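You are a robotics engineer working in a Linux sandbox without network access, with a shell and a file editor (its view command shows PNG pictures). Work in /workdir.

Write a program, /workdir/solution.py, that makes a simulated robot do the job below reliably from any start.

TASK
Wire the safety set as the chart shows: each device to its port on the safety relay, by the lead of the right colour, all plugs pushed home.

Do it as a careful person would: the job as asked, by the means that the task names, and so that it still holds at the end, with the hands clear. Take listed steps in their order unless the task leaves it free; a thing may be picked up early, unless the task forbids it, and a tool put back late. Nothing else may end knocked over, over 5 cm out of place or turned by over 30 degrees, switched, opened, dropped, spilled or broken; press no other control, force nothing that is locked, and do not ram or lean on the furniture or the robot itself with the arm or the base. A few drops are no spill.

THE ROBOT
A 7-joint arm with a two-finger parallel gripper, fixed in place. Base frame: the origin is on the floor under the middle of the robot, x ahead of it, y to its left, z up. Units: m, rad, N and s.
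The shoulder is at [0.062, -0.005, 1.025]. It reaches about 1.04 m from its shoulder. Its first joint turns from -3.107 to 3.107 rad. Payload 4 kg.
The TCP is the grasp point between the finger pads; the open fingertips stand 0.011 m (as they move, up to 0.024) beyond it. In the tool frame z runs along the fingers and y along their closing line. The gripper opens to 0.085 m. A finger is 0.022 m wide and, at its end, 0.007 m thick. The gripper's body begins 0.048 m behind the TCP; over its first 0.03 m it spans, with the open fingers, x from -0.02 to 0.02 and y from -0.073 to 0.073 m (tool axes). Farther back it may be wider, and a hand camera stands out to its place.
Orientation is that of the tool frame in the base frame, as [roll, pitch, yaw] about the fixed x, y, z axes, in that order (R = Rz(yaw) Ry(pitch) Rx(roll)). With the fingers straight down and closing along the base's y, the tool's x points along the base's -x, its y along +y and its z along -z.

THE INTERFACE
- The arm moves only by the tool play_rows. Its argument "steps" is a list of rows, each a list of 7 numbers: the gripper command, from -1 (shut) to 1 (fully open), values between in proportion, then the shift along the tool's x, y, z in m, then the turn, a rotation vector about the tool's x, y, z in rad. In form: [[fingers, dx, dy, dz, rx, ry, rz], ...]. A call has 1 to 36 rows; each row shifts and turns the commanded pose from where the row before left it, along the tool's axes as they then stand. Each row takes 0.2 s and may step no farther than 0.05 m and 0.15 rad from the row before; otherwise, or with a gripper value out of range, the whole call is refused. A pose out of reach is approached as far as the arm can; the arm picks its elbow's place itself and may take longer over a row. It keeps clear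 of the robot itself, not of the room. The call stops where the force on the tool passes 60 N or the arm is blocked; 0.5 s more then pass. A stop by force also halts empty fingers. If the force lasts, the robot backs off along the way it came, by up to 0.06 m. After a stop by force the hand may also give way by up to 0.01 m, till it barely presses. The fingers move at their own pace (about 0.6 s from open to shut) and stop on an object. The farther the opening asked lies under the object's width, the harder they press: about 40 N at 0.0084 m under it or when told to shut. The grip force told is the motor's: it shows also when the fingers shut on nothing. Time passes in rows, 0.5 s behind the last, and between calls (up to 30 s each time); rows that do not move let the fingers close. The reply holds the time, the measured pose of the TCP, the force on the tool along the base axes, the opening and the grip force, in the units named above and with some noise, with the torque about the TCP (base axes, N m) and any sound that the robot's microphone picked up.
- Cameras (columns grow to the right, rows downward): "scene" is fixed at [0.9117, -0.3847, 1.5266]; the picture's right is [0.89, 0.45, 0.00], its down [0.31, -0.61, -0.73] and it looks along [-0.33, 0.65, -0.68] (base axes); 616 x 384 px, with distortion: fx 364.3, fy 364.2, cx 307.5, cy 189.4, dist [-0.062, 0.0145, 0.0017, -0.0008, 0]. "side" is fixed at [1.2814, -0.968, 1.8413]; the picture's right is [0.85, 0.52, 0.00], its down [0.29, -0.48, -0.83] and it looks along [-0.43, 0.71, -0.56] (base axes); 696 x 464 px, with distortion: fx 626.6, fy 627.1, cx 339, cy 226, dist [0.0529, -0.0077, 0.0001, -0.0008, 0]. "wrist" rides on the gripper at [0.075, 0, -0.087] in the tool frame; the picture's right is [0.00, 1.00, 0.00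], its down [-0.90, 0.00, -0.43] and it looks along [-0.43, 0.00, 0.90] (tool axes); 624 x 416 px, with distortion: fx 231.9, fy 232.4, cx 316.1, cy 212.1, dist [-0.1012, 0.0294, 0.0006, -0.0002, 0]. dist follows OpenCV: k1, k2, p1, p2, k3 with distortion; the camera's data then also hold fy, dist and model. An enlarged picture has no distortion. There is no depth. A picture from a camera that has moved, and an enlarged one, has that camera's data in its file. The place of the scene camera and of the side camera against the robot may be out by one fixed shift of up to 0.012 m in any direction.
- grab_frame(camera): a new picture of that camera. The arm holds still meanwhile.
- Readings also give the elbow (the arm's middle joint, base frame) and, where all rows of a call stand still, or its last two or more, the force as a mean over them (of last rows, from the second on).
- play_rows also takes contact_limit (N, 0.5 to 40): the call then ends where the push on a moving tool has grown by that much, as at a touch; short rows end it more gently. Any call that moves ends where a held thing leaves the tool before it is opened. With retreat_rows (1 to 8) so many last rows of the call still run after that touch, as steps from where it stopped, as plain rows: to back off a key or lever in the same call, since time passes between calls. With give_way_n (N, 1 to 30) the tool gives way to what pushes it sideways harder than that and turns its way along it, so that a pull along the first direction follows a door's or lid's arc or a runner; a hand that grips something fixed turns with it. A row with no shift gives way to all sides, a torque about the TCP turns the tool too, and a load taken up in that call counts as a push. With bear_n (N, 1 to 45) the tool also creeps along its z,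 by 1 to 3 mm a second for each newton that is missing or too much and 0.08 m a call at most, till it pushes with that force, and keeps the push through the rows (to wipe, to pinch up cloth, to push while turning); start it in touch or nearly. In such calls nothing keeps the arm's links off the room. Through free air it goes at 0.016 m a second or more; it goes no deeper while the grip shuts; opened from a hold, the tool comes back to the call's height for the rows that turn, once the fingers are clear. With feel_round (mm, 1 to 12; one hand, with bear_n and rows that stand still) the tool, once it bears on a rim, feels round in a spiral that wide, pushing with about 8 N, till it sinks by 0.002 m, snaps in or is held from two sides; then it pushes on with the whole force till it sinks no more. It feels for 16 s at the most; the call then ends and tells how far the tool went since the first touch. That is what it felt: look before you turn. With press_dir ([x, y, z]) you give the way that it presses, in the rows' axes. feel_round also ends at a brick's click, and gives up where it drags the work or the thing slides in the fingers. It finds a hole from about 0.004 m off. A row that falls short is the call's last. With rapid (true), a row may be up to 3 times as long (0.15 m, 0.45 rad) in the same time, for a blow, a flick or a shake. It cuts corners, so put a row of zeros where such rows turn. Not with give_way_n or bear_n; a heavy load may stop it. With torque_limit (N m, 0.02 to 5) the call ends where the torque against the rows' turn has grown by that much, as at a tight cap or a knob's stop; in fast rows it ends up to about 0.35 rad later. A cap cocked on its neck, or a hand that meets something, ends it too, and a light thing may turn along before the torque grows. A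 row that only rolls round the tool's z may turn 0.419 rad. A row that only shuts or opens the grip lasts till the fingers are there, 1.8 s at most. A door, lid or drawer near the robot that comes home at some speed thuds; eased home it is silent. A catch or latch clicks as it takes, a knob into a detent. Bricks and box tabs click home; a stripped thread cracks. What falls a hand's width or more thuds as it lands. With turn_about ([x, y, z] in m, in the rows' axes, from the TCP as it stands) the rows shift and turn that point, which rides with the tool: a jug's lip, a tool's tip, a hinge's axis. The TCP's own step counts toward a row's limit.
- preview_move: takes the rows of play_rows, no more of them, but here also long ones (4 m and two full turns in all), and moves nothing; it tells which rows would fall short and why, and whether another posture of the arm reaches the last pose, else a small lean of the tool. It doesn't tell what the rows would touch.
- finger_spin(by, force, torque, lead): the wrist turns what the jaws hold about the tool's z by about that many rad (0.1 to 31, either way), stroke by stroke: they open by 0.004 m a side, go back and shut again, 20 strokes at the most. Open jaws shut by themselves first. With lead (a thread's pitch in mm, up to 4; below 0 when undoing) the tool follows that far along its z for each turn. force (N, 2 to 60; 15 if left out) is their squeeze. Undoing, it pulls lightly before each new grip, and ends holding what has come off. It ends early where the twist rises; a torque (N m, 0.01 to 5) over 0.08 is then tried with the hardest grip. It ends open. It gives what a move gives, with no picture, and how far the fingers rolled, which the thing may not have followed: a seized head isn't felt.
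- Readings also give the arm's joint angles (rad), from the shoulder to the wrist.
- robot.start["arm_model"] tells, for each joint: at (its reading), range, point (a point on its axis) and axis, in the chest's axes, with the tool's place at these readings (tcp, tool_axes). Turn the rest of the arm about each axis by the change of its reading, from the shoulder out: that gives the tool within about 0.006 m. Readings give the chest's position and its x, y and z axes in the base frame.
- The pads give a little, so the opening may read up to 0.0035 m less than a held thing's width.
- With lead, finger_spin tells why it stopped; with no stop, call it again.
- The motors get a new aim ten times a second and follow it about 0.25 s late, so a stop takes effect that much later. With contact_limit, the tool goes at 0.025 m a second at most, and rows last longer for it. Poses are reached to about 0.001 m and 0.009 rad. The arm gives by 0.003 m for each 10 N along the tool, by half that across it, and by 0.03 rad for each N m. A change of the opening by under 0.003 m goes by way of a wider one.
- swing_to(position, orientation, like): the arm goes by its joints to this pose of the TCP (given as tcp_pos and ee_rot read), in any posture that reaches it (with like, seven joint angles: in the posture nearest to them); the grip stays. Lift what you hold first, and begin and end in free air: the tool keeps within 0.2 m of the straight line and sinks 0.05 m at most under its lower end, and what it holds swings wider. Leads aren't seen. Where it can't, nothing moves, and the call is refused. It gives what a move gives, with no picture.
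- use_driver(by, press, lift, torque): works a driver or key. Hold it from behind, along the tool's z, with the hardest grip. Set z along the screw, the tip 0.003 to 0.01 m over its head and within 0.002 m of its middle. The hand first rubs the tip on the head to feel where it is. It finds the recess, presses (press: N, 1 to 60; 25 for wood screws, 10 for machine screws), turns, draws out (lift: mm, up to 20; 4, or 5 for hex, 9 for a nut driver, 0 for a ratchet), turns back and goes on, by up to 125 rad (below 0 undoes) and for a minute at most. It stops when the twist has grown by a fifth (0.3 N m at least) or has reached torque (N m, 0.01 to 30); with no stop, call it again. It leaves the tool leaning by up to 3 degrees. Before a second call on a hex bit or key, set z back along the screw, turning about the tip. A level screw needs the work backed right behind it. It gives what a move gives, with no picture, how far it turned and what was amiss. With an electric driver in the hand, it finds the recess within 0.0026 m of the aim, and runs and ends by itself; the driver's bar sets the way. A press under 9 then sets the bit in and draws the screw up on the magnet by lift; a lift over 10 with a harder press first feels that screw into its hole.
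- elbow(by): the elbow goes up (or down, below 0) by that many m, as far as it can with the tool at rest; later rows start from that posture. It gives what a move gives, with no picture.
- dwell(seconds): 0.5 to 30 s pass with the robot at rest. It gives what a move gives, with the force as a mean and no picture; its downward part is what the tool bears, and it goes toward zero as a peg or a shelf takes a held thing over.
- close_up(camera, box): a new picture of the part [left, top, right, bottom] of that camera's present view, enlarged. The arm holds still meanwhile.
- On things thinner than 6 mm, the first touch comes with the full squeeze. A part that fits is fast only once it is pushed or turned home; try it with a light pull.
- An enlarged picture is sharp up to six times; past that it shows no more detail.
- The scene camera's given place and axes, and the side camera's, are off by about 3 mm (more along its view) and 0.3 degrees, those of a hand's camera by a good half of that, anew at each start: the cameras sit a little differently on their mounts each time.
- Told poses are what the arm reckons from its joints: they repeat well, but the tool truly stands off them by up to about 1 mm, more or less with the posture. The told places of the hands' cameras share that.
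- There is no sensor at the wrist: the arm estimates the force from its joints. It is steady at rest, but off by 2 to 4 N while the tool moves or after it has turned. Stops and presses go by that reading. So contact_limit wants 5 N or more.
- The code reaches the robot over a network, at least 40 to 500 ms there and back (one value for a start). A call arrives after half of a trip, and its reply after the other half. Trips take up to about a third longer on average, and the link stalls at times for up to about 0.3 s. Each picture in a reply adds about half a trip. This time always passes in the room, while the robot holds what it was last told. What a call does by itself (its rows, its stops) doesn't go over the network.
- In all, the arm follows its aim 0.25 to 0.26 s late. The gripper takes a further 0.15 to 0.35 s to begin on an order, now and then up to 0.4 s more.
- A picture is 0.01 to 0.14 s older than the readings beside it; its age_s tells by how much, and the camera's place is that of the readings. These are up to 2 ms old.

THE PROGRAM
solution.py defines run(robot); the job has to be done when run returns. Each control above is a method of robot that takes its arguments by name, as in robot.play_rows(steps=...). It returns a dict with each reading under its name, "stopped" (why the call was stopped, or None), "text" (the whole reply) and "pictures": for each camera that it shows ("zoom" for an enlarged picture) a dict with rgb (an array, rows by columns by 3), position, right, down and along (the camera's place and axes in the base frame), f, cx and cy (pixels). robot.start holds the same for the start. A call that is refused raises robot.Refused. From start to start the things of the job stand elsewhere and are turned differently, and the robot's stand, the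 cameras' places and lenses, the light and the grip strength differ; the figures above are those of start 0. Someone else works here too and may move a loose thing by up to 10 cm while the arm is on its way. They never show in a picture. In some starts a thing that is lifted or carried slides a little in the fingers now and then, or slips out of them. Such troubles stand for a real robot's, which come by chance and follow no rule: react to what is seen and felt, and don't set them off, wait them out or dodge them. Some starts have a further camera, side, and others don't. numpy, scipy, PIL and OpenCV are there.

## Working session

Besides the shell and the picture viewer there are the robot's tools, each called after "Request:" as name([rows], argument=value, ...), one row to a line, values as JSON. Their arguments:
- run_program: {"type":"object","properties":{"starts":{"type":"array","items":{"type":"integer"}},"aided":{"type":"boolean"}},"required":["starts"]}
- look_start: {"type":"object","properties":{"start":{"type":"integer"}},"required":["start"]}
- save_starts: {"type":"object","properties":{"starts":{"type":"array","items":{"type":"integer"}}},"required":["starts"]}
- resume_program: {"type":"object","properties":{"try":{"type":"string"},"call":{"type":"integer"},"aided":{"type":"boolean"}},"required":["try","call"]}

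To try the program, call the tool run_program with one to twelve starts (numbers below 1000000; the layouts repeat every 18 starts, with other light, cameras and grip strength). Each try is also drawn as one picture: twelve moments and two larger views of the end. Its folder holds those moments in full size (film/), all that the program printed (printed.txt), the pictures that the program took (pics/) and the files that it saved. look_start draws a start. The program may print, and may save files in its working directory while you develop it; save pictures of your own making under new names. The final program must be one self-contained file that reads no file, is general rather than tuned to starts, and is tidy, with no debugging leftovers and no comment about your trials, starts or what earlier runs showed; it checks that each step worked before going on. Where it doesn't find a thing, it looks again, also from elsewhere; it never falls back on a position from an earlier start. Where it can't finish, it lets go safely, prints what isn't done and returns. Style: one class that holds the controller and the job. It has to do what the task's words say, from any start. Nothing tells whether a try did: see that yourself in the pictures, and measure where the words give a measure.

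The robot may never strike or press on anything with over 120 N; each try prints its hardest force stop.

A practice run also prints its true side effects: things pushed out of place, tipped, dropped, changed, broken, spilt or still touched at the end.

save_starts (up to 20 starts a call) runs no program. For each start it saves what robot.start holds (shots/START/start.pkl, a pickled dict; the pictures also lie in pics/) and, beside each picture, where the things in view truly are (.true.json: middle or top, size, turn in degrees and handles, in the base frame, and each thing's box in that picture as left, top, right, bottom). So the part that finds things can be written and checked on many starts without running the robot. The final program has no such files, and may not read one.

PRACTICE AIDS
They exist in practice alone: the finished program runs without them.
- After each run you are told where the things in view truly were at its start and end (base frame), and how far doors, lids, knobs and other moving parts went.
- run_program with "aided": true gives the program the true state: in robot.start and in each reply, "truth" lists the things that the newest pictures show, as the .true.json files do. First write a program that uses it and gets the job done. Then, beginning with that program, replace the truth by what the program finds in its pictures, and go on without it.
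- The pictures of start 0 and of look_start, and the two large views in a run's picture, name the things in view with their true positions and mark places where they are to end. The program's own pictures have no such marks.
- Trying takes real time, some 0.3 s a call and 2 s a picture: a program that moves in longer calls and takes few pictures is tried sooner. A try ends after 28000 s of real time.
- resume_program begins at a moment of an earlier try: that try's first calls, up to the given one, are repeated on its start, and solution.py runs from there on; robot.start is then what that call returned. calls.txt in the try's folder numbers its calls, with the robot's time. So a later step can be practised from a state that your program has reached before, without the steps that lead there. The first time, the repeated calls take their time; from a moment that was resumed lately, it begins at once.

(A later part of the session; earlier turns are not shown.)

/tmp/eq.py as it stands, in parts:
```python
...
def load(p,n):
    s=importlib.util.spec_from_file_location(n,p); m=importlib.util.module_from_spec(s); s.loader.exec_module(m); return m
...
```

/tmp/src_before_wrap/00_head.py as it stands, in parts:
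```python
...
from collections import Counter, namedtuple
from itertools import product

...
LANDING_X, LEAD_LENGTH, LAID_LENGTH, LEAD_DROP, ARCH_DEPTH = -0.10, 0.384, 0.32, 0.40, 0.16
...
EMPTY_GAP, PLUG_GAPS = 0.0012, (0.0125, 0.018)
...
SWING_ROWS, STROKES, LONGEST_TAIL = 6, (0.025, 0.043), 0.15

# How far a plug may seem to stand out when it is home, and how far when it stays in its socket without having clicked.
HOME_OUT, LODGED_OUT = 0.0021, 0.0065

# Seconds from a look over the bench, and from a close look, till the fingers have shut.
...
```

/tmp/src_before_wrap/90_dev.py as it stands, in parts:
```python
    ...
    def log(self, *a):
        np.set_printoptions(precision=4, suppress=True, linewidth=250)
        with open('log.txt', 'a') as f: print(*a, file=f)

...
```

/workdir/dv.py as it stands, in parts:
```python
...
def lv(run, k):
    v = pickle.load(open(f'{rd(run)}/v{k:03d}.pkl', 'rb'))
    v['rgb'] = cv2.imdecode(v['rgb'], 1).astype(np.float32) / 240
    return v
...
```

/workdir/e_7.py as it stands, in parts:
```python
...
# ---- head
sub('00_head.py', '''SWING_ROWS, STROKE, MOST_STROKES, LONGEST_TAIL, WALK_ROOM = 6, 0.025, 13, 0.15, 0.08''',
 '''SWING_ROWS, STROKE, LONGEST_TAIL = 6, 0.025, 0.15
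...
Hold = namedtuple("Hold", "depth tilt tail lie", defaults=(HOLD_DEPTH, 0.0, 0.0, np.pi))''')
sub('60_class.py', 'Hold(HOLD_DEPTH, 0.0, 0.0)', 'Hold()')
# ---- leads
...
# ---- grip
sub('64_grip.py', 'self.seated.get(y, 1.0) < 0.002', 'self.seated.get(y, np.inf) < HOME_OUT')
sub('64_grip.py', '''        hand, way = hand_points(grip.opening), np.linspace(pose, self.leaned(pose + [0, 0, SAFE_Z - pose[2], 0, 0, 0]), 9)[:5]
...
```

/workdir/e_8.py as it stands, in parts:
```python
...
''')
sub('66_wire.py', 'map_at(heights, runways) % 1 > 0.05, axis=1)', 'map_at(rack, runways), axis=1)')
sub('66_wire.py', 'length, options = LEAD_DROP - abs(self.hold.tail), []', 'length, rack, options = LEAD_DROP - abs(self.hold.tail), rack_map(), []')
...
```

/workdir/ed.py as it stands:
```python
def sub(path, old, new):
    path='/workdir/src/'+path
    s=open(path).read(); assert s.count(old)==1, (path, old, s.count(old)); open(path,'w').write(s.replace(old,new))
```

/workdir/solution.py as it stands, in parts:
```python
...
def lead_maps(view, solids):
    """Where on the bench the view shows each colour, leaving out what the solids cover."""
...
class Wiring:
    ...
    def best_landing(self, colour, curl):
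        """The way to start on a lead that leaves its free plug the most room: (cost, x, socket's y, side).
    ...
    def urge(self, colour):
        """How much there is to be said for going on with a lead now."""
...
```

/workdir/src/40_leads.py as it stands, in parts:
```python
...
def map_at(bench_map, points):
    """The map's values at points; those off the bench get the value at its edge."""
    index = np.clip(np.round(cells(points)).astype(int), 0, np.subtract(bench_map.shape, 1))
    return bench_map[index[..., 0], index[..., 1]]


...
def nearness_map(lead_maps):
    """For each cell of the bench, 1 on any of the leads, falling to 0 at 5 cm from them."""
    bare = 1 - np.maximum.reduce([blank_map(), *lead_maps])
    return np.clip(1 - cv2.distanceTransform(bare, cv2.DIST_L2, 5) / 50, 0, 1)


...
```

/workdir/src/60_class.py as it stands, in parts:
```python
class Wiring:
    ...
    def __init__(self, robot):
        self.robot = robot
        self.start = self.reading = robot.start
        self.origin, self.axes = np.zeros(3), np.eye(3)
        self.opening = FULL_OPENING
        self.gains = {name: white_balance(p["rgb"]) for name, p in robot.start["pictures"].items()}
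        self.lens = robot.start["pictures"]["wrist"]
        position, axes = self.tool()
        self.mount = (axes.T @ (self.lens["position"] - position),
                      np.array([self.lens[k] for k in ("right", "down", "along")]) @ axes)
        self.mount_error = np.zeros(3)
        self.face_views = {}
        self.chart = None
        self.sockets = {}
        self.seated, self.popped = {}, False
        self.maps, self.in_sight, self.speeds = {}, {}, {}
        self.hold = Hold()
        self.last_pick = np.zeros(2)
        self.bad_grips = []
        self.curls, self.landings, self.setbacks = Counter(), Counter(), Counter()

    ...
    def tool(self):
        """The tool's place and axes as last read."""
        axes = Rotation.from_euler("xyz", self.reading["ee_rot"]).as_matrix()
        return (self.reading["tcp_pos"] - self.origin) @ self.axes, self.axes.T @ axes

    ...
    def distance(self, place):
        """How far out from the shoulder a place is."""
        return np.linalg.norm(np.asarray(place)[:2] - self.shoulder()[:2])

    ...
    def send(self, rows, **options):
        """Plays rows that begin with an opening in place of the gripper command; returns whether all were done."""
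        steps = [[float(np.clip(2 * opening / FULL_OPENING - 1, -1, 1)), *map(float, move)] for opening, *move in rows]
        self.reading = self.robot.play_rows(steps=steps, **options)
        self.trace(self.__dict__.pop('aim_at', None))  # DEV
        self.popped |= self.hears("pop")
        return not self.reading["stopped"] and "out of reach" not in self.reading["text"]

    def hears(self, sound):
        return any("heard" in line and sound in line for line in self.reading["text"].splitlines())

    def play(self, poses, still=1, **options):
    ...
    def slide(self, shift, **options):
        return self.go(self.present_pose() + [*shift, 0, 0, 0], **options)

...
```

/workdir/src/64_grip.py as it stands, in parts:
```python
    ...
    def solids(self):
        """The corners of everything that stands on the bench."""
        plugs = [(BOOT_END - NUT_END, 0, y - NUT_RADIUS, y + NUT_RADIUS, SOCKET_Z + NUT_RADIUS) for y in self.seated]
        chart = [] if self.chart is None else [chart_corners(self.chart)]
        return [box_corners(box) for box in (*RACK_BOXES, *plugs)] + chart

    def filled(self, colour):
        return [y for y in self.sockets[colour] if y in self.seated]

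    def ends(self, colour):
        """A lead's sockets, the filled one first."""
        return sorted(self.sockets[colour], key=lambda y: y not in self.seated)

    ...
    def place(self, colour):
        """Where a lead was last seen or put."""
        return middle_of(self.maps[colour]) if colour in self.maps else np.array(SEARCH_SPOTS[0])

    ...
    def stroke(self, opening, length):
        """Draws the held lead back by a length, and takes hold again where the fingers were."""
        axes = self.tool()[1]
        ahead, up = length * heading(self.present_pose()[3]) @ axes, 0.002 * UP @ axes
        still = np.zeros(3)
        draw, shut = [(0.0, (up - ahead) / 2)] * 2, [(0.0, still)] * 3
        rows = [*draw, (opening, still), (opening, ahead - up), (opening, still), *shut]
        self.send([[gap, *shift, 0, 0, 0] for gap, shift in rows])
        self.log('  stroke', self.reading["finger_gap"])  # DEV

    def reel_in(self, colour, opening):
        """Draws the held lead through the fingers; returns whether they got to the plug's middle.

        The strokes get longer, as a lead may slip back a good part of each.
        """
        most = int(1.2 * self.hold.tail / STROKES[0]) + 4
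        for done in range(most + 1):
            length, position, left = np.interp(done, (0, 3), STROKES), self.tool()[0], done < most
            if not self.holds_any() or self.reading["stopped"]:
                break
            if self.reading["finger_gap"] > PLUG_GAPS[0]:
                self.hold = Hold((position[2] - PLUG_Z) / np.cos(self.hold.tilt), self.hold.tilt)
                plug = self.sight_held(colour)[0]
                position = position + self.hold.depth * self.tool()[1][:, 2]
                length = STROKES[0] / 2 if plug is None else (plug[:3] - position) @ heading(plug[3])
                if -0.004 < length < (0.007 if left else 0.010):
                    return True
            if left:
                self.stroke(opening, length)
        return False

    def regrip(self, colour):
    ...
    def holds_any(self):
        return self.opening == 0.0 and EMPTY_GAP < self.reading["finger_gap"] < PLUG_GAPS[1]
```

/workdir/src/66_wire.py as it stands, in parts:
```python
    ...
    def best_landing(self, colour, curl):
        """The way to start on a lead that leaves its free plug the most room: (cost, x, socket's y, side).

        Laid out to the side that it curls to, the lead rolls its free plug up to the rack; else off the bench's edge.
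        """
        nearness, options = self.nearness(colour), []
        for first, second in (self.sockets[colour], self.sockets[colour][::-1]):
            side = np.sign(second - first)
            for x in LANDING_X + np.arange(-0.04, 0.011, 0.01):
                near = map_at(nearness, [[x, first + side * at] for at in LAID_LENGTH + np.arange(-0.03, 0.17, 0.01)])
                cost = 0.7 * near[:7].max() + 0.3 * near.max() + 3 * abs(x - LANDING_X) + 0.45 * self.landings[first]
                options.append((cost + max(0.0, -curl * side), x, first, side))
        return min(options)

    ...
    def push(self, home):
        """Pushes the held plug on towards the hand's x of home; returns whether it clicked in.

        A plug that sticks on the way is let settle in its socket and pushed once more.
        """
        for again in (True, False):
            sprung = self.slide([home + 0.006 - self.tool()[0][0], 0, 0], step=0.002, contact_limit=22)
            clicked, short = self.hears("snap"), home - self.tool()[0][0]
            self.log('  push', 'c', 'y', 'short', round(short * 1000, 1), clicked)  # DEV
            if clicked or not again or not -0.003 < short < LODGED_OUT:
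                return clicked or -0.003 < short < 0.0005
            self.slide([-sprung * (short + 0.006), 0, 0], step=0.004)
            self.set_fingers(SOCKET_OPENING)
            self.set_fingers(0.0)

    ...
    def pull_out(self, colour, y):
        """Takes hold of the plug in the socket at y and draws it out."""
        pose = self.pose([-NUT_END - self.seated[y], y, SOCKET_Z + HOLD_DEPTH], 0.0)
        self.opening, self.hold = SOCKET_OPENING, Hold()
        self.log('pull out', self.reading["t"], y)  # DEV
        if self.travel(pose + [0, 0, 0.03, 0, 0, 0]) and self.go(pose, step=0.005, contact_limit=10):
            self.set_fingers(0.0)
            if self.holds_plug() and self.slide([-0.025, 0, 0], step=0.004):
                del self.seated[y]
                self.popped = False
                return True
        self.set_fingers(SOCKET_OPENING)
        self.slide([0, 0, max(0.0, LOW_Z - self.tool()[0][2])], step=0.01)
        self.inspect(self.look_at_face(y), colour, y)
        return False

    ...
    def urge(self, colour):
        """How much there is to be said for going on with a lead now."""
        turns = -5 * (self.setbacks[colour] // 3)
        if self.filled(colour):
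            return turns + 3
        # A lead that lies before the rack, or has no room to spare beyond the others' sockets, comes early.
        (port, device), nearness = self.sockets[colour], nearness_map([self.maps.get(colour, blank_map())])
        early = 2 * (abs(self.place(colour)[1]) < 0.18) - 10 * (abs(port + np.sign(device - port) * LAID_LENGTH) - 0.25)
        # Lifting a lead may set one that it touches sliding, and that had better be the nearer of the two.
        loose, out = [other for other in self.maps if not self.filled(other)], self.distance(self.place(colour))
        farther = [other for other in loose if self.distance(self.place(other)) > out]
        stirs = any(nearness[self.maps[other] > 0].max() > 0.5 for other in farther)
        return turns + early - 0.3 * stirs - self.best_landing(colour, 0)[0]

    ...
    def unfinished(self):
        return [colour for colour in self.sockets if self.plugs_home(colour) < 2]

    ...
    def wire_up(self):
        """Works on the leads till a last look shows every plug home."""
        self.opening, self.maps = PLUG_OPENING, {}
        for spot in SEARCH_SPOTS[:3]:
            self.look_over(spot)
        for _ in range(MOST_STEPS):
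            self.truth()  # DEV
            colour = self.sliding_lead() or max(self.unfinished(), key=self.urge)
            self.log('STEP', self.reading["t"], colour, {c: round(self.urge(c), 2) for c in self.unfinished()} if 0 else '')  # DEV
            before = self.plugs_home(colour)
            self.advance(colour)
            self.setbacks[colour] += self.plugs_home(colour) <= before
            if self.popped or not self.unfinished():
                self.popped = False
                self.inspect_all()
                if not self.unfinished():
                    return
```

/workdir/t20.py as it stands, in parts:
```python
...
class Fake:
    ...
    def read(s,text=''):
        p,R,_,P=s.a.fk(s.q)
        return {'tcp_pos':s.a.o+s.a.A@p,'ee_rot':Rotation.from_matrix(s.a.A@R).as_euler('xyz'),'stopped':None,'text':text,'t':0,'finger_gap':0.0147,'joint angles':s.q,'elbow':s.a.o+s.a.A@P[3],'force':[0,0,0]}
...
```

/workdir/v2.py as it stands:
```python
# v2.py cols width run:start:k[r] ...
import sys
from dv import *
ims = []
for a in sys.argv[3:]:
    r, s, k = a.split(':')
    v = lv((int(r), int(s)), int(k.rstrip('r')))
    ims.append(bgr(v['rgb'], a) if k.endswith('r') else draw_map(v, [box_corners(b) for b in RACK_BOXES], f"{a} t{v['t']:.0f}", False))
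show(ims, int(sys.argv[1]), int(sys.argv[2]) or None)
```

```bash
cd /workdir && awk '/^park .* yellow/{f=1} f{print; n++} n>52{exit}' runs/030_start231/log.txt | cut -c1-215 | sed 's/out of reach, approached as far as the arm can/OOR/' | grep -v "^  stroke" | tail -44; grep -c "out of reach" runs/030*/log.txt | tr '\n' ' '
```

```text
park 752.2 yellow [-0.1  -0.52] 1.57 1.21
  . 125 757.8 [-0.0996 -0.3121  0.2036] err [ 0.4 -0.1 -0.2] ang [-0.208  0.002 -0.001] F [-0.2 -0.2 -0.3] gap 0.0027 J [-0.3  0.9 -1.   1.1 -2.4 -1.4  0. ]
  . 125 762.5 [-0.1006 -0.5196  0.0491] err [-0.6  0.4 -0.9] ang [-0.206  0.011 -0.017] F [ 1.2 -0.1 -0.7] gap 0.0027 J [-0.2  1.4 -0.9  0.3 -2.3 -1.5  0.5]
  . 125 764.3 [-0.1001 -0.5197  0.0304] err [ 0.5 -0.1  0.4] ang [-0.206  0.011 -0.017] F [-1.1  0.4  0.7] gap 0.0027 J [-0.2  1.4 -0.9  0.4 -2.3 -1.5  0.5]
  . 125 766.2 [-0.1001 -0.5196  0.0305] err [0.1 0.1 0.1] ang [-0.206  0.011 -0.017] F [-1.4 -0.6  0. ] gap 0.0279 J [-0.2  1.4 -0.9  0.4 -2.3 -1.5  0.5]
  . 125 767.7 [-0.1008 -0.5188  0.0805] err [-0.7  0.8  0. ] ang [-0.206  0.013 -0.018] F [-1.   0.1 -0.6] gap 0.0279 J [-0.2  1.4 -0.9  0.3 -2.3 -1.6  0.6]
  . 125 769.6 [-0.0998 -0.5201  0.3104] err [ 1.  -1.3  0.4] ang [-0.207  0.149 -0.179] F [-0.6 -0.1 -1.2] gap 0.0279 J [-0.2  1.1 -0.9  0.2 -2.3 -1.7  0.6]
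  . 125 771.6 [-0.1037 -0.4182  0.3083] err [-0.6 -0.3 -1.7] ang [-0.791  0.004 -0.012] F [-1.3  0.1 -0.9] gap 0.0279 J [-0.1  1.  -0.9  0.3 -2.3 -1.9 -0.1]
watch 127 773.5 [-0.1  -0.42] ['yellow'] 
  . 127 776.1 [ 0.0785 -0.4416  0.3097] err [ 0.6  0.5 -0.3] ang [-0.653  0.419 -0.323] F [-1.2 -1.1 -1. ] gap 0.0279 J [-0.1  1.  -0.9  0.5 -2.3 -1.2 -0.2]
watch 129 778.0 [ 0.26 -0.58] ['green'] 
STEP 778.0 yellow 
  . 129 781.1 [-0.1284 -0.4717  0.3104] err [-0.2  0.4  0.4] ang [-0.878  0.095 -0.116] F [-0.8  0.4 -0.2] gap 0.0279 J [-0.3  0.9 -0.9  0.5 -2.4 -1.7 -0.2]
watch 131 783.0 [-0.09 -0.51] ['yellow'] 
grip 783.0 yellow True
pick 783.0 yellow [-0.0809 -0.4961  0.0021  1.7527] 0.028 0.0 0.0 0.0 0.14 0.302 3.142
  . 131 789.4 [-0.0815 -0.4967  0.311 ] err [-0.7 -0.6  1. ] ang [ 1.745  0.164 -0.177] F [-1.6 -1.2  0.9] gap 0.0279 J [-0.2  1.1 -1.1  0.3 -2.1 -1.7  2.4]
  . 131 791.0 [-0.0815 -0.4967  0.3106] err None ang [ 1.742  0.162 -0.178] F [-0.8 -1.1  1.6] gap 0.0279 J [-0.2  1.  -0.7  0.3 -2.5 -1.6  2.5]
  elbow 1.1 0.76
  . 131 793.5 [-0.0814 -0.4966  0.0632] err [-0.5 -0.4 -0.9] ang [ 1.754 -0.002 -0.008] F [-1.4 -1.1  0.5] gap 0.0279 J [-0.2  1.4 -0.7  0.3 -2.4 -1.5  2.5]
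  . 132 795.4 [-0.0804 -0.4959  0.0428] err [-0.5  0.   0.7] ang [1.754 0.    0.002] F [ 0.  -0.3 -0.6] gap 0.0279 J [-0.2  1.4 -0.7  0.3 -2.4 -1.5  2.5]
  . 132 797.1 [-0.08   -0.4957  0.0238] err [-0.   0.2 -0.3] ang [1.754 0.    0.002] F [-1.4 -2.   0.8] gap 0.0279 J [-0.2  1.4 -0.7  0.4 -2.4 -1.5  2.5]
  . 132 799.0 [-0.0799 -0.4958  0.0242] err [ 0.1 -0.1  0.4] ang [1.754 0.    0.   ] F [-0.7 -1.3  1.3] gap 0.0031 J [-0.2  1.4 -0.7  0.4 -2.4 -1.5  2.5]
  . 132 800.2 [-0.0778 -0.5122  0.0253] err None ang [ 1.754  0.001 -0.005] F [-1.   0.7  1.3] gap 0.0031 J [-0.1  1.5 -0.7  0.  -2.4 -1.6  2.6] OOR: row 2 (row 2: joint 4 
  . 132 801.1 [-0.0784 -0.5144  0.0252] err None ang [ 1.754  0.005 -0.006] F [ 0.6 -0.3 -0.2] gap 0.0031 J [-0.1  1.5 -0.7  0.  -2.4 -1.6  2.6] OOR: row 1 (row 1: joint 4 
  . 132 802.0 [-0.0777 -0.5163  0.0255] err None ang [ 1.754  0.012 -0.008] F [-0.1  0.1 -0.5] gap 0.0031 J [-0.1  1.5 -0.7  0.  -2.4 -1.6  2.6] OOR: row 1 (row 1: joint 4 
  . 132 803.0 [-0.0785 -0.5184  0.026 ] err None ang [ 1.754  0.014 -0.012] F [-0.8 -0.8  0.1] gap 0.0031 J [-0.1  1.5 -0.7  0.  -2.4 -1.6  2.6] OOR: row 1 (row 1: joint 4 
  . 132 803.9 [-0.0789 -0.5203  0.0259] err None ang [ 1.754  0.012 -0.019] F [-0.6 -0.   0.7] gap 0.0031 J [-0.1  1.5 -0.7  0.  -2.4 -1.6  2.6] OOR: row 1 (row 1: joint 4 
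  . 132 804.8 [-0.0794 -0.5228  0.0262] err None ang [ 1.754  0.019 -0.018] F [0.4 0.4 1. ] gap 0.0031 J [-0.1  1.5 -0.7  0.  -2.4 -1.6  2.6] OOR: row 1 (row 1: joint 4 at 
  . 132 805.7 [-0.0794 -0.524   0.0264] err None ang [ 1.754  0.022 -0.02 ] F [ 0.4 -0.4  1.2] gap 0.0031 J [-0.1  1.5 -0.8  0.  -2.4 -1.6  2.6] OOR: row 1 (row 1: joint 4 
  . 132 806.7 [-0.0798 -0.5256  0.0257] err None ang [ 1.754  0.022 -0.024] F [0.2 0.1 1.3] gap 0.0031 J [-0.1  1.5 -0.8  0.  -2.4 -1.6  2.6] OOR: row 1 (row 1: joint 4 at 
  . 132 807.6 [-0.0799 -0.5279  0.0261] err None ang [ 1.755  0.026 -0.027] F [1.4 0.1 0.6] gap 0.0031 J [-0.1  1.5 -0.8  0.  -2.4 -1.6  2.6] OOR: row 1 (row 1: joint 4 at 
  . 132 808.5 [-0.0803 -0.5295  0.0261] err None ang [ 1.755  0.029 -0.03 ] F [ 0.2 -0.1  0.4] gap 0.0031 J [-0.1  1.5 -0.8  0.  -2.4 -1.6  2.6] OOR: row 1 (row 1: joint 4 
  . 132 812.9 [-0.0796 -0.529   0.4499] err [ 0.6  0.5 -0.1] ang [ 1.75   0.344 -0.415] F [-1.8 -0.3  0.7] gap 0.0031 J [-0.2  0.9 -0.9  0.3 -2.3 -1.6  2.5]
park 812.9 yellow [-0.12  0.41] -0.2 1.82
  . 132 822.3 [0.134  0.3591 0.254 ] err [-1.5 -0.1 -1.3] ang [2.948 0.259 0.112] F [-0.7 -1.1 -0.9] gap 0.0031 J [ 1.1  1.1 -1.   0.3 -2.2 -1.5  2.4]
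  . 132 823.6 [0.1339 0.3592 0.2538] err None ang [2.948 0.259 0.112] F [-0.5 -1.1  0.5] gap 0.0031 J [ 1.1  1.1 -1.   0.3 -2.2 -1.5  2.4]
  . 132 829.0 [-0.1206  0.4111  0.0509] err [-0.6  1.1  0.9] ang [ 2.946 -0.007  0.003] F [-0.4 -0.7  1.2] gap 0.0031 J [ 1.   1.1 -1.   1.3 -2.2 -1.2  1.6]
  . 132 830.9 [-0.1207  0.4111  0.03  ] err [-0.1  0.1 -0. ] ang [ 2.944 -0.007  0.003] F [-0.1  1.3  0.2] gap 0.0031 J [ 1.   1.1 -1.   1.4 -2.2 -1.1  1.6]
  . 132 833.0 [-0.1206  0.4112  0.0301] err [0.1 0.1 0.1] ang [ 2.944 -0.007  0.003] F [-0.1  0.6  0. ] gap 0.0286 J [ 1.   1.1 -1.   1.4 -2.2 -1.1  1.6]
  . 132 834.5 [-0.1203  0.4106  0.0806] err [ 0.3 -0.6  0.5] ang [ 2.944 -0.007  0.003] F [-0.6  1.3 -1.6] gap 0.0286 J [ 1.   1.1 -1.   1.3 -2.2 -1.2  1.7]
  . 132 836.6 [-0.1219  0.4115  0.31  ] err [-1.6  0.8 -0. ] ang [ 2.946 -0.006  0.005] F [-0.7  0.4 -0.9] gap 0.0279 J [ 1.1  0.8 -1.1  0.9 -2.4 -1.7  1.8]
  . 132 843.3 [ 0.0785 -0.4446  0.3117] err [-1.1 -0.5  1.7] ang [-0.657  0.42  -0.326] F [-0.6  1.7 -2.9] gap 0.0279 J [ 0.   0.9 -0.5  0.5 -2.7 -1.2 -0.1]
runs/030_start216/log.txt:0 runs/030_start220/log.txt:0 runs/030_start221/log.txt:0 runs/030_start222/log.txt:0 runs/030_start223/log.txt:0 runs/030_start224/log.txt:0 runs/030_start225/log.txt:0 runs/030_start227/log.txt:0 runs/030_start228/log.txt:0 runs/030_start229/log.txt:0 runs/030_start231/log.txt:10 runs/030_start233/log.txt:0 
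```

```bash
cd /workdir && grep -n "^watch\|^STEP" runs/030_start231/log.txt | sed -n 4,22p | cut -c1-150; python3 v2.py 4 330 30:231:40 30:231:41 30:231:44 30:231:47 30:231:117 30:231:125 30:231:133 30:231:141
```

```text
38:STEP 94.3 orange 
40:watch 26 100.4 [-0.1  -0.07] ['orange'] 
68:watch 31 161.3 [0.08 0.33] ['red', 'blue'] 
70:watch 33 167.8 [ 0.12 -0.3 ] ['yellow', 'green'] 
71:STEP 167.8 orange 
73:watch 35 172.6 [-0.08 -0.1 ] ['orange'] 
97:watch 39 222.8 [0.08 0.33] ['red', 'blue'] 
99:watch 41 229.5 [ 0.12 -0.29] ['yellow', 'green'] {'green': array([ 0.0058, -0.0037])}
100:STEP 229.5 green 
125:watch 44 276.7 [ 0.12 -0.55] ['green'] {'green': array([ 0.012 , -0.0035])}
126:STEP 276.7 green 
134:watch 47 292.6 [ 0.16 -0.57] ['green'] 
136:watch 49 297.3 [ 0.12 -0.29] ['yellow'] 
138:watch 51 304.0 [0.08 0.33] ['red', 'blue'] 
139:STEP 304.0 orange 
141:watch 53 310.7 [-0.11 -0.08] ['orange'] 
163:watch 58 348.6 [ 0.12 -0.29] ['yellow'] 
165:watch 60 354.2 [ 0.26 -0.59] ['green'] 
167:watch 62 362.2 [0.08 0.33] ['red', 'blue'] 
```

View /workdir/pics/m.png

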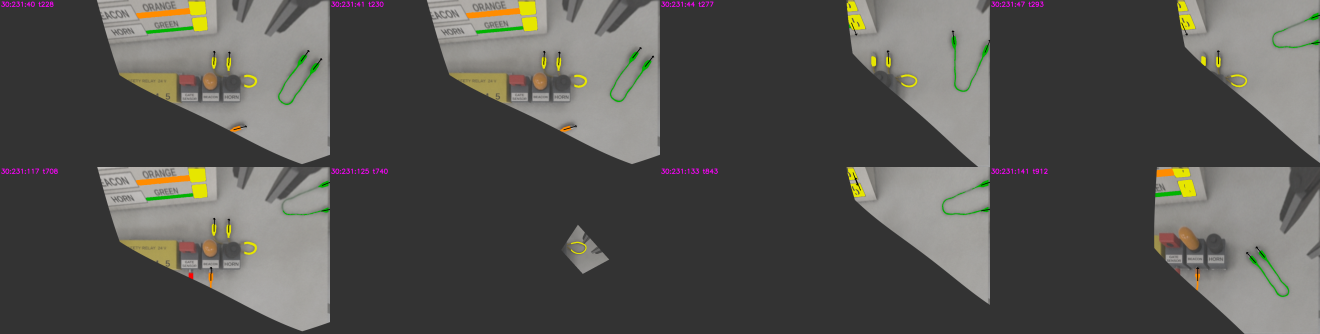

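```bash
cd /workdir && python3 - <<'E'
import re,glob
rows=[]
for f in sorted(glob.glob('/workdir/runs/02[4-68]*/log.txt')+glob.glob('/workdir/runs/030*/log.txt')):
    L=open(f).read().split('\n'); steps=[]; cur=None
    for l in L:
        if l.startswith('STEP'): cur=dict(c=l.split()[2],ev=[],slide=None,t=l.split()[1]); steps.append(cur)
        elif cur is not None:
            if l.startswith(('first','second','park','pull')): cur['ev'].append(' '.join(l.split()[:1]+l.split()[3:]))
            if l.startswith('pick'): cur['ev'].append('pick'+l[l.index('['):l.index('[')+16])
            if l.startswith('  missed'): cur['ev'].append('missed')
            if l.startswith('watch') and '{' in l and cur['ev']: cur['slide']=re.sub(r'array|\s+','',l[l.index('{'):])
    for s in steps:
        if s['slide']: print(f[14:26],s['t'],s['c'],' | '.join(s['ev'])[:110],'->',s['slide'][:40])
        for e in s['ev']:
            if e.startswith('first'): rows.append((s['c'],float(e.split()[-1]),bool(s['slide'])))
o=[(round(c,2),s) for k,c,s in rows if k=='orange' and 0.02<c%0.45<0.44 or k=='orange' and abs(c-0.46)<0.005]
print(sorted(o))
E
```

```text
024_start37/ 361.1 blue pick[-0.0658  0.4337 | park [-0.1 0.41] 2.75 0.8 -> {'blue':([0.0068,0.0005])}
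024_start37/ 416.1 blue pick[0.0751 0.4162 0 -> {'blue':([0.0073,0.0123])}
024_start47/ 704.8 green pick[-0.0851 -0.466  | park [-0.1 -0.46] 3.53 0.85 -> {'green':([0.0047,0.0041])}
024_start62/ 496.6 yellow pick[ 0.0731 -0.3881 | park [-0.1 0.41] 2.75 1.06 -> {'yellow':([0.0053,-0.0035])}
024_start62/ 553.9 yellow pick[0.0633 0.2646 0 -> {'yellow':([0.0072,-0.0017])}
025_start26/ 1271.1 red pick[0.0904 0.4435 0 | missed -> {'red':([0.0058,0.0021])}
025_start26/ 1303.1 red pick[0.2082 0.3873 0 -> {'red':([0.0005,-0.0184])}
025_start33/ 452.9 yellow pick[ 0.0959 -0.3687 | park [-0.12 0.44] 1.57 0.92 -> {'yellow':([0.0043,-0.0114])}
025_start33/ 525.5 yellow pick[-0.051   0.2575 | park [-0.04 0.41] 2.75 0.95 -> {'yellow':([0.0124,-0.0147])}
026_start105 675.4 yellow pick[ 0.1602 -0.145  | park [-0.08 0.23] 1.18 1.01 -> {'yellow':([-0.0018,0.0041])}
026_start57/ 761.8 green pick[ 0.0842 -0.5078 | park [-0.08 0.44] -0.59 1.04 -> {'green':([0.003,0.0017])}
026_start72/ 99.5 red pick[0.0418 0.286  0 | park [-0.11 0.32] 1.57 0.99 -> {'red':([-0.0014,0.0014])}
026_start80/ 571.4 yellow pick[ 0.111  -0.4321 | park [-0.08 0.44] -0.59 0.98 -> {'yellow':([0.0038,-0.0052])}
028_start116 765.8 green pick[ 0.1188 -0.4773 | first -0.1 -0.072 -1.0 0.0 -> {'yellow':([0.0067,0.0015])}
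028_start88/ 107.0 orange pick[-0.1457 -0.2021 | first -0.1 -0.21 1.0 0.46 -> {'red':([0.0063,0.0005])}
030_start222 93.3 orange pick[-0.0855 -0.2052 | first -0.1 0.0 -1.0 0.29 -> {'green':([0.0053,-0.0047])}
030_start224 1256.8 yellow pick[ 0.1012 -0.4383 | missed -> {'yellow':([0.0029,0.0019]),'green':([0.
030_start224 1294.0 green pick[ 0.0298 -0.4395 | missed -> {'yellow':([0.0025,0.]),'green':([0.005,
030_start231 167.8 orange pull -0.21 | first -0.1 0.0 -1.0 0.29 -> {'green':([0.0058,-0.0037])}
030_start231 229.5 green pick[ 0.0956 -0.5054 | missed -> {'green':([0.012,-0.0035])}
[(0.04, False), (0.04, False), (0.05, False), (0.05, False), (0.06, False), (0.06, False), (0.06, False), (0.06, False), (0.07, False), (0.09, False), (0.14, False), (0.15, False), (0.15, False), (0.17, False), (0.2, False), (0.2, False), (0.29, True), (0.29, True), (0.3, False), (0.3, False), (0.34, False), (0.38, False), (0.39, False), (0.46, True), (0.73, False), (0.8, False)]
```

```bash
cd /workdir && cp -r src /tmp/src_run030 && cat > /tmp/ed2.py <<'E'
import sys; sys.path.insert(0,'/workdir')
from ed import sub
sub('00_head.py','''# How far a plug may seem to stand out when it is home, and how far when it stays in its socket without having clicked.
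HOME_OUT, LODGED_OUT = 0.0021, 0.0065
''','''# How far a plug may seem to stand out when it is home, and how far when it stays in its socket without having clicked.
HOME_OUT, LODGED_OUT = 0.0012, 0.0065
''')
sub('00_head.py','from itertools import product','from itertools import count, product')
sub('60_class.py','self.seated, self.popped = {}, False','self.seated, self.heard = {}, set()')
sub('60_class.py','''        self.popped |= self.hears("pop")
        return not self.reading["stopped"] and "out of reach" not in self.reading["text"]

    def hears(self, sound):
        return any("heard" in line and sound in line for line in self.reading["text"].splitlines())
''','''        lines = self.reading["text"].splitlines()
        self.heard |= {sound for sound, line in product(("snap", "pop"), lines) if "heard" in line and sound in line}
        return not self.reading["stopped"] and "out of reach" not in self.reading["text"]
''')
sub('66_wire.py','''        A plug that sticks on the way is let settle in its socket and pushed once more.
        """
        for again in (True, False):
            sprung = self.slide([home + 0.006 - self.tool()[0][0], 0, 0], step=0.002, contact_limit=22)
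            clicked, short = self.hears("snap"), home - self.tool()[0][0]
''','''        A plug that sticks on the way is let settle in its socket and pushed once more, harder.
        """
        self.heard.discard("snap")
        for beyond, again in ((0.006, True), (0.009, False)):
            sprung = self.slide([home + beyond - self.tool()[0][0], 0, 0], step=0.002, contact_limit=22)
            clicked, short = "snap" in self.heard, home - self.tool()[0][0]
''')
sub('66_wire.py','self.slide([-sprung * (short + 0.006), 0, 0], step=0.004)','self.slide([-sprung * (short + beyond), 0, 0], step=0.004)')
sub('66_wire.py','''                self.popped = False
                return True
''','''                self.heard.discard("pop")
                return True
''')
sub('66_wire.py','''            if self.popped or not self.unfinished():
                self.popped = False
''','''            if self.reading["finger_gap"] < EMPTY_GAP:
                raise RuntimeError("the fingers no longer open")
            if "pop" in self.heard or not self.unfinished():
                self.heard.clear()
''')
sub('66_wire.py','''        Laid out to the side that it curls to, the lead rolls its free plug up to the rack; else off the bench's edge.
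        """
        nearness, options = self.nearness(colour), []
''','''        Laid out to the side that it curls to, the lead rolls its free plug up to the rack; else off the bench's edge.
        A loose lead beside which it comes down may start to slide.
        """
        nearness, options = self.nearness(colour), []
        by_loose = nearness_map(self.maps[other] for other in self.loose_leads() if other != colour)
''')
sub('66_wire.py','''                near = map_at(nearness, [[x, first + side * at] for at in LAID_LENGTH + np.arange(-0.03, 0.17, 0.01)])
                cost = 0.7 * near[:7].max() + 0.3 * near.max() + 3 * abs(x - LANDING_X) + 0.45 * self.landings[first]
                options.append((cost + max(0.0, -curl * side), x, first, side))
''','''                line = [[x, first + side * at] for at in LAID_LENGTH + np.arange(-0.03, 0.17, 0.01)]
                near = map_at(nearness, line)
                cost = 0.7 * near[:7].max() + 0.3 * near.max() + 0.7 * map_at(by_loose, line).max()
                cost += 3 * abs(x - LANDING_X) + 0.45 * self.landings[first] + max(0.0, -curl * side)
                options.append((cost, x, first, side))
''')
sub('66_wire.py','''        loose, out = [other for other in self.maps if not self.filled(other)], self.distance(self.place(colour))
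        farther = [other for other in loose if self.distance(self.place(other)) > out]
''','''        out = self.distance(self.place(colour))
        farther = [other for other in self.loose_leads() if self.distance(self.place(other)) > out]
''')
sub('64_grip.py','''    def ends(self, colour):''','''    def loose_leads(self):
        """The leads that have been seen and are not plugged in anywhere."""
        return [colour for colour in self.maps if not self.filled(colour)]

    def ends(self, colour):''')
sub('64_grip.py','''        """Draws the held lead back by a length, and takes hold again where the fingers were."""''',
'''        """Draws the held lead back by a length and takes hold again where the fingers were; returns whether it could."""''')
sub('64_grip.py','''        self.send([[gap, *shift, 0, 0, 0] for gap, shift in rows])
        self.log('  stroke', self.reading["finger_gap"])  # DEV
''','''        return self.send([[gap, *shift, 0, 0, 0] for gap, shift in rows])
''')
sub('64_grip.py','''        for done in range(most + 1):
            length, position, left = np.interp(done, (0, 3), STROKES), self.tool()[0], done < most
            if not self.holds_any() or self.reading["stopped"]:
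                break
            if self.reading["finger_gap"] > PLUG_GAPS[0]:
''','''        for done in count():
            if done: self.log('  stroke', self.reading["finger_gap"])  # DEV
            if not self.holds_any():
                return False
            on_plug = self.reading["finger_gap"] > PLUG_GAPS[0]
            length, position, left = np.interp(done, (0, 3), STROKES), self.tool()[0], done < most + 3 * on_plug
            if on_plug:
''')
sub('64_grip.py','''            if left:
                self.stroke(opening, length)
        return False
''','''            if not (left and self.stroke(opening, length)):
                return False
''')
E
python3 /tmp/ed2.py; grep -n "count" src/*.py | cut -c1-140
```

```text
src/00_head.py:11:from itertools import count, product
src/00_head.py:77:# The fingertips stay above the bench by floor. The nearest plug is tail away along the cable, counted below zero
src/20_rack.py:8:    count, labels = cv2.connectedComponents(cv2.morphologyEx(mask, cv2.MORPH_OPEN, disc(13)))
src/20_rack.py:10:    for label in range(1, count):
src/20_rack.py:23:    count = int(reach / step) + half
src/20_rack.py:24:    corner, size = [0, y + count * step, SOCKET_Z + count * step], 2 * count + 1
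src/40_leads.py:65:    labels, count = ndimage.label(cv2.distanceTransform(lead_map, cv2.DIST_L2, 5) > 5.2)
src/40_leads.py:67:    for middle in ndimage.center_of_mass(labels > 0, labels, range(1, count + 1)):
src/40_leads.py:198:    """How high things stand on each cell of the bench, with a margin round them; the bench's rim counts as a wall."""
src/60_class.py:83:        """A tool pose (x, y, z, yaw, swing along x and y), its yaw counted within the last joint's range."""
src/60_class.py:134:            count = int(max(np.linalg.norm(shift) / 0.048, np.linalg.norm(turn) / 0.145)) + 1
src/60_class.py:135:            for _ in range(count):
src/60_class.py:136:                rows.append([self.opening, *shift @ axes / count, *turn / count])
src/60_class.py:137:                axes = axes @ Rotation.from_rotvec(turn / count).as_matrix()
src/60_class.py:151:            count = int(max(np.linalg.norm(change[:3]), 0.3 * np.linalg.norm(change[3:])) / step) + 1
src/60_class.py:152:            path = np.vstack([path, np.linspace(path[-1], target, count + 1)[1:]])
src/64_grip.py:215:        for done in count():
```

```bash
cd /workdir && python3 - <<'E'
from ed import sub
sub('00_head.py','from itertools import count, product','from itertools import product')
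sub('64_grip.py','for done in count():','for done in range(most + 4):')
sub('64_grip.py','''            if not self.holds_any():
                return False
            on_plug''','''            if not self.holds_any():
                break
            on_plug''')
sub('64_grip.py','''            if not (left and self.stroke(opening, length)):
                return False
''','''            if not (left and self.stroke(opening, length)):
                break
        return False
''')
E
sed -n '/def stroke/,/def regrip/p' src/64_grip.py; ./build.sh final; python3 chk.py 120 | tail -4; python3 chk.py | grep undefined; ./build.sh; cat t27.py | head -50
```

```text
    def stroke(self, opening, length):
        """Draws the held lead back by a length and takes hold again where the fingers were; returns whether it could."""
        axes = self.tool()[1]
        ahead, up = length * heading(self.present_pose()[3]) @ axes, 0.002 * UP @ axes
        still = np.zeros(3)
        draw, shut = [(0.0, (up - ahead) / 2)] * 2, [(0.0, still)] * 3
        rows = [*draw, (opening, still), (opening, ahead - up), (opening, still), *shut]
        return self.send([[gap, *shift, 0, 0, 0] for gap, shift in rows])

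    def reel_in(self, colour, opening):
        """Draws the held lead through the fingers; returns whether they got to the plug's middle.

        The strokes get longer, as a lead may slip back a good part of each.
        """
        most = int(1.2 * self.hold.tail / STROKES[0]) + 4
        for done in range(most + 4):
            if done: self.log('  stroke', self.reading["finger_gap"])  # DEV
            if not self.holds_any():
                break
            on_plug = self.reading["finger_gap"] > PLUG_GAPS[0]
            length, position, left = np.interp(done, (0, 3), STROKES), self.tool()[0], done < most + 3 * on_plug
            if on_plug:
                self.hold = Hold((position[2] - PLUG_Z) / np.cos(self.hold.tilt), self.hold.tilt)
                plug = self.sight_held(colour)[0]
                position = position + self.hold.depth * self.tool()[1][:, 2]
                length = STROKES[0] / 2 if plug is None else (plug[:3] - position) @ heading(plug[3])
                if -0.004 < length < (0.007 if left else 0.010):
                    return True
            if not (left and self.stroke(opening, length)):
                break
        return False

    def regrip(self, colour):
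unused globals set()
undefined attrs set()
unused set()
long lines [(1137, 121)]
undefined attrs set()
# why no direct plug grip on loose leads?
from dv import *
ims=[]
def mk(run,st,k):
    start=pickle.load(open(f'runs/{run:03d}_start{st}/start.pkl','rb'))
    v=lv((run,st),k); w=Wiring.__new__(Wiring); w.seated=v['seated']; w.chart=v['chart']; w.start=start; w.origin=v['origin']; w.axes=v['frame']
    w.sockets=dict(yellow=(.036,.212),blue=(-.036,.142),red=(.072,-.142),orange=(0.,-.21),green=(-.072,-.278))
    w.in_sight=lead_maps(v,w.solids()); w.maps={a:b for a,b in w.in_sight.items() if b.any()}; w.speeds={}; w.bad_grips=[]; w.landings=Counter(); w.log=lambda *a:0; w.find_lead=lambda c:w.in_sight[c].sum()>400
    return w,v
if __name__=='__main__':
  run=int(sys.argv[1])
  for st in map(int,sys.argv[2:]):
    k=None; L=open(f'runs/{run:03d}_start{st}/log.txt').read().splitlines()
    for n,l in enumerate(L):
        if l.startswith('watch'): k=int(l.split()[1])
        if l.startswith("grip") and float(l.split()[1])<1200:
            c=l.split()[2]
            if 'True' in l and float(L[n+1].split()[-3])==0: continue
            w,v=mk(run,st,k)
            if w.filled(c): continue
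            own=w.in_sight[c]; others=clutter_map(w.in_sight[o] for o in HUES if o!=c)
            plugs=find_plugs(own); g=w.find_grip(c)
            print(st,k,c,'->',g and (np.round(g.part[:4],2),np.round(g[1:6],3)))
            H=height_map(w.solids(),0.007)
            for p in plugs:
                gs=[g for _,g in plug_grips([p],own,others)]
                print('    plug',np.round(p[:4],2),'dist %.3f'%w.distance(p),'rel %.2f'%wrap(p[3]-w.bearing(p)),'width %.3f'%bare_width(own,others,p),len(gs),'reach',sum(w.reaches(w.grip_pose(g)) for g in gs),'fit',sum(w.fits(g,H) for g in gs))
            im=bgr(sample(v,bench_points(0.006))); px=lambda p:tuple(np.round(cells(p)[::-1]).astype(int).tolist())
            for p in plugs: cv2.arrowedLine(im,px(p[:3]),px(p[:3]+.03*heading(p[3])),(255,255,0),1)
            if g: cv2.arrowedLine(im,px(g.part[:3]),px(g.part[:3]+.03*heading(g.part[3])),(255,0,255),2)
            ctr=middle_of(own) if own.any() else np.zeros(2)
            i=int(np.clip(cells(ctr)[0],160,470)); j=int(np.clip(cells(ctr)[1],170,1060)); im=np.ascontiguousarray(im[i-160:i+160,j-170:j+170][::-1,::-1])
            cv2.putText(im,f'{st}:{k} {c}',(3,20),0,.6,(255,0,255),2); ims.append(im)
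  show(ims[:32],6,255)
```

```bash
cd /workdir && python3 - <<'E'
from ed import sub
sub('64_grip.py','"""Draws the held lead back by a length and takes hold again where the fingers were; returns whether it could."""','"""Draws the held lead back by a length and takes hold where the fingers were; returns whether it could."""')
E
./build.sh; cat > t30.py <<'E'
# first-lead order and landing, old (run 030 code) against new
from dv import *
import importlib.util, glob, re
s=importlib.util.spec_from_file_location('A','runs/030_start216/solution.py'); A=importlib.util.module_from_spec(s); s.loader.exec_module(A)
seen=set()
for d in sorted(glob.glob('runs/030_start*')+glob.glob('runs/028_start*')):
    run,st=int(d[5:8]),int(d.split('start')[1])
    if st%18 in seen: continue
    seen.add(st%18)
    L=open(d+'/log.txt').read(); L=L[:L.index('STEP')]
    ks=[int(k) for k in re.findall(r'watch (\d+)',L)]
    out=[]
    for W in (A.Wiring,Wiring):
        w=W.__new__(W); v=lv((run,st),ks[0]); w.seated={}; w.chart=v['chart']; w.start=pickle.load(open(d+'/start.pkl','rb')); w.origin=v['origin']; w.axes=v['frame']
        w.sockets=dict(yellow=(.036,.212),blue=(-.036,.142),red=(.072,-.142),orange=(0.,-.21),green=(-.072,-.278)); w.maps={}; w.landings=Counter(); w.setbacks=Counter()
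        for k in ks:
            for c,m in lead_maps(lv((run,st),k),w.solids()).items():
                if m.sum()>max(400,w.maps[c].sum() if c in w.maps else 0): w.maps[c]=m
        u={c:w.urge(c) for c in w.sockets}; o=sorted(u,key=u.get)[::-1]
        first=np.round(w.best_landing('orange',0),2).tolist(); w.landings[first[2]]+=1
        out.append(f"{o[0][0]}{u[o[0]]:.1f} {o[1][0]}{u[o[1]]:.1f} {first} then {np.round(w.best_landing('orange',0),2).tolist()}")
    print(st%18,st,' || '.join(out))
E
python3 t30.py
```

```text
0 108 o1.3 r-0.4 [0.0, -0.1, -0.21, 1.0] then [0.45, -0.1, -0.21, 1.0] || o1.3 r-0.6 [0.0, -0.1, -0.21, 1.0] then [0.45, -0.1, -0.21, 1.0]
8 116 o1.3 r-0.1 [0.0, -0.1, -0.21, 1.0] then [0.04, -0.11, 0.0, -1.0] || o1.3 r-0.1 [0.0, -0.1, -0.21, 1.0] then [0.06, -0.12, 0.0, -1.0]
15 123 o1.3 b-0.3 [0.0, -0.1, -0.21, 1.0] then [0.28, -0.1, 0.0, -1.0] || o1.3 b-0.3 [0.0, -0.1, -0.21, 1.0] then [0.45, -0.1, -0.21, 1.0]
1 73 o1.0 r-0.5 [0.0, -0.1, -0.21, 1.0] then [0.45, -0.1, -0.21, 1.0] || o1.0 r-0.8 [0.0, -0.1, -0.21, 1.0] then [0.45, -0.1, -0.21, 1.0]
2 74 o1.3 b-0.5 [0.0, -0.1, -0.21, 1.0] then [0.07, -0.12, 0.0, -1.0] || o1.3 b-0.5 [0.0, -0.1, -0.21, 1.0] then [0.09, -0.13, 0.0, -1.0]
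3 75 o1.3 r-0.1 [0.0, -0.1, -0.21, 1.0] then [0.45, -0.1, -0.21, 1.0] || o1.3 r-0.1 [0.0, -0.1, -0.21, 1.0] then [0.45, -0.1, -0.21, 1.0]
10 82 o1.0 r-0.6 [0.3, -0.1, -0.21, 1.0] then [0.75, -0.1, -0.21, 1.0] || o0.3 r-0.7 [1.0, -0.1, -0.21, 1.0] then [1.45, -0.1, -0.21, 1.0]
14 86 o0.7 r-0.0 [0.29, -0.1, -0.21, 1.0] then [0.74, -0.1, -0.21, 1.0] || o0.0 r-0.0 [0.98, -0.1, -0.21, 1.0] then [1.43, -0.1, -0.21, 1.0]
16 88 o1.0 r-0.5 [0.3, -0.1, -0.21, 1.0] then [0.75, -0.1, -0.21, 1.0] || o0.3 r-0.8 [1.0, -0.1, -0.21, 1.0] then [1.45, -0.1, -0.21, 1.0]
4 220 o1.3 r0.0 [0.0, -0.1, 0.0, -1.0] then [0.07, -0.12, -0.21, 1.0] || o1.3 r0.0 [0.0, -0.1, 0.0, -1.0] then [0.09, -0.13, -0.21, 1.0]
5 221 o1.3 r-0.3 [0.0, -0.1, -0.21, 1.0] then [0.45, -0.1, -0.21, 1.0] || o1.3 r-0.3 [0.0, -0.1, -0.21, 1.0] then [0.45, -0.1, -0.21, 1.0]
6 222 o0.7 b-0.6 [0.3, -0.1, -0.21, 1.0] then [0.3, -0.1, 0.0, -1.0] || o-0.0 b-0.7 [1.0, -0.1, -0.21, 1.0] then [1.0, -0.1, 0.0, -1.0]
7 223 o1.2 r-0.3 [0.11, -0.1, 0.0, -1.0] then [0.3, -0.1, -0.21, 1.0] || o1.2 r-0.3 [0.12, -0.14, 0.0, -1.0] then [0.57, -0.14, 0.0, -1.0]
9 225 o1.3 r-0.2 [0.0, -0.1, -0.21, 1.0] then [0.3, -0.1, 0.0, -1.0] || o1.3 r-0.6 [0.0, -0.1, -0.21, 1.0] then [0.45, -0.1, -0.21, 1.0]
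11 227 o1.3 r-0.1 [0.0, -0.1, -0.21, 1.0] then [0.3, -0.1, 0.0, -1.0] || o1.3 r-0.4 [0.0, -0.1, -0.21, 1.0] then [0.45, -0.1, -0.21, 1.0]
12 228 o1.3 r-0.1 [0.0, -0.1, -0.21, 1.0] then [0.15, -0.14, 0.0, -1.0] || o1.3 r-0.1 [0.0, -0.1, -0.21, 1.0] then [0.18, -0.14, 0.0, -1.0]
13 229 o0.8 r-0.0 [0.2, -0.1, 0.0, -1.0] then [0.3, -0.1, -0.21, 1.0] || o0.5 r-0.0 [0.5, -0.14, 0.0, -1.0] then [0.76, -0.14, -0.21, 1.0]
17 233 o1.3 r-0.3 [0.0, -0.1, -0.21, 1.0] then [0.01, -0.1, 0.0, -1.0] || o1.3 r-0.3 [0.0, -0.1, -0.21, 1.0] then [0.03, -0.11, 0.0, -1.0]
```

```bash
cd /workdir && python3 - <<'E'
from ed import sub
sub('66_wire.py','turns = -5 * (self.setbacks[colour] // 3)','turns = -6 * (self.setbacks[colour] // 3)')
sub('66_wire.py','return turns + 3\n','return turns + 4\n')
sub('66_wire.py','early = 2 * (abs(self.place','early = 2.7 * (abs(self.place')
E
./build.sh final; python3 chk.py 120 | tail -4; ./build.sh; python3 t30.py | sed 's/.*|| //' | cut -c1-12 | tr '\n' ';'
```

```text
unused globals set()
undefined attrs set()
unused set()
long lines [(1402, 122)]
o2.0 r-0.6 [;o2.0 r-0.1 [;o2.0 b-0.3 [;o1.7 r-0.8 [;o2.0 b-0.5 [;o2.0 r-0.1 [;o1.0 r-0.7 [;o0.7 r-0.0 [;o1.0 r-0.8 [;o2.0 r0.0 [0;o2.0 r-0.3 [;o0.7 b-0.7 [;o1.9 r-0.3 [;o2.0 r-0.6 [;o2.0 r-0.4 [;o2.0 r-0.1 [;o1.2 r-0.0 [;o2.0 r-0.3 [;
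```

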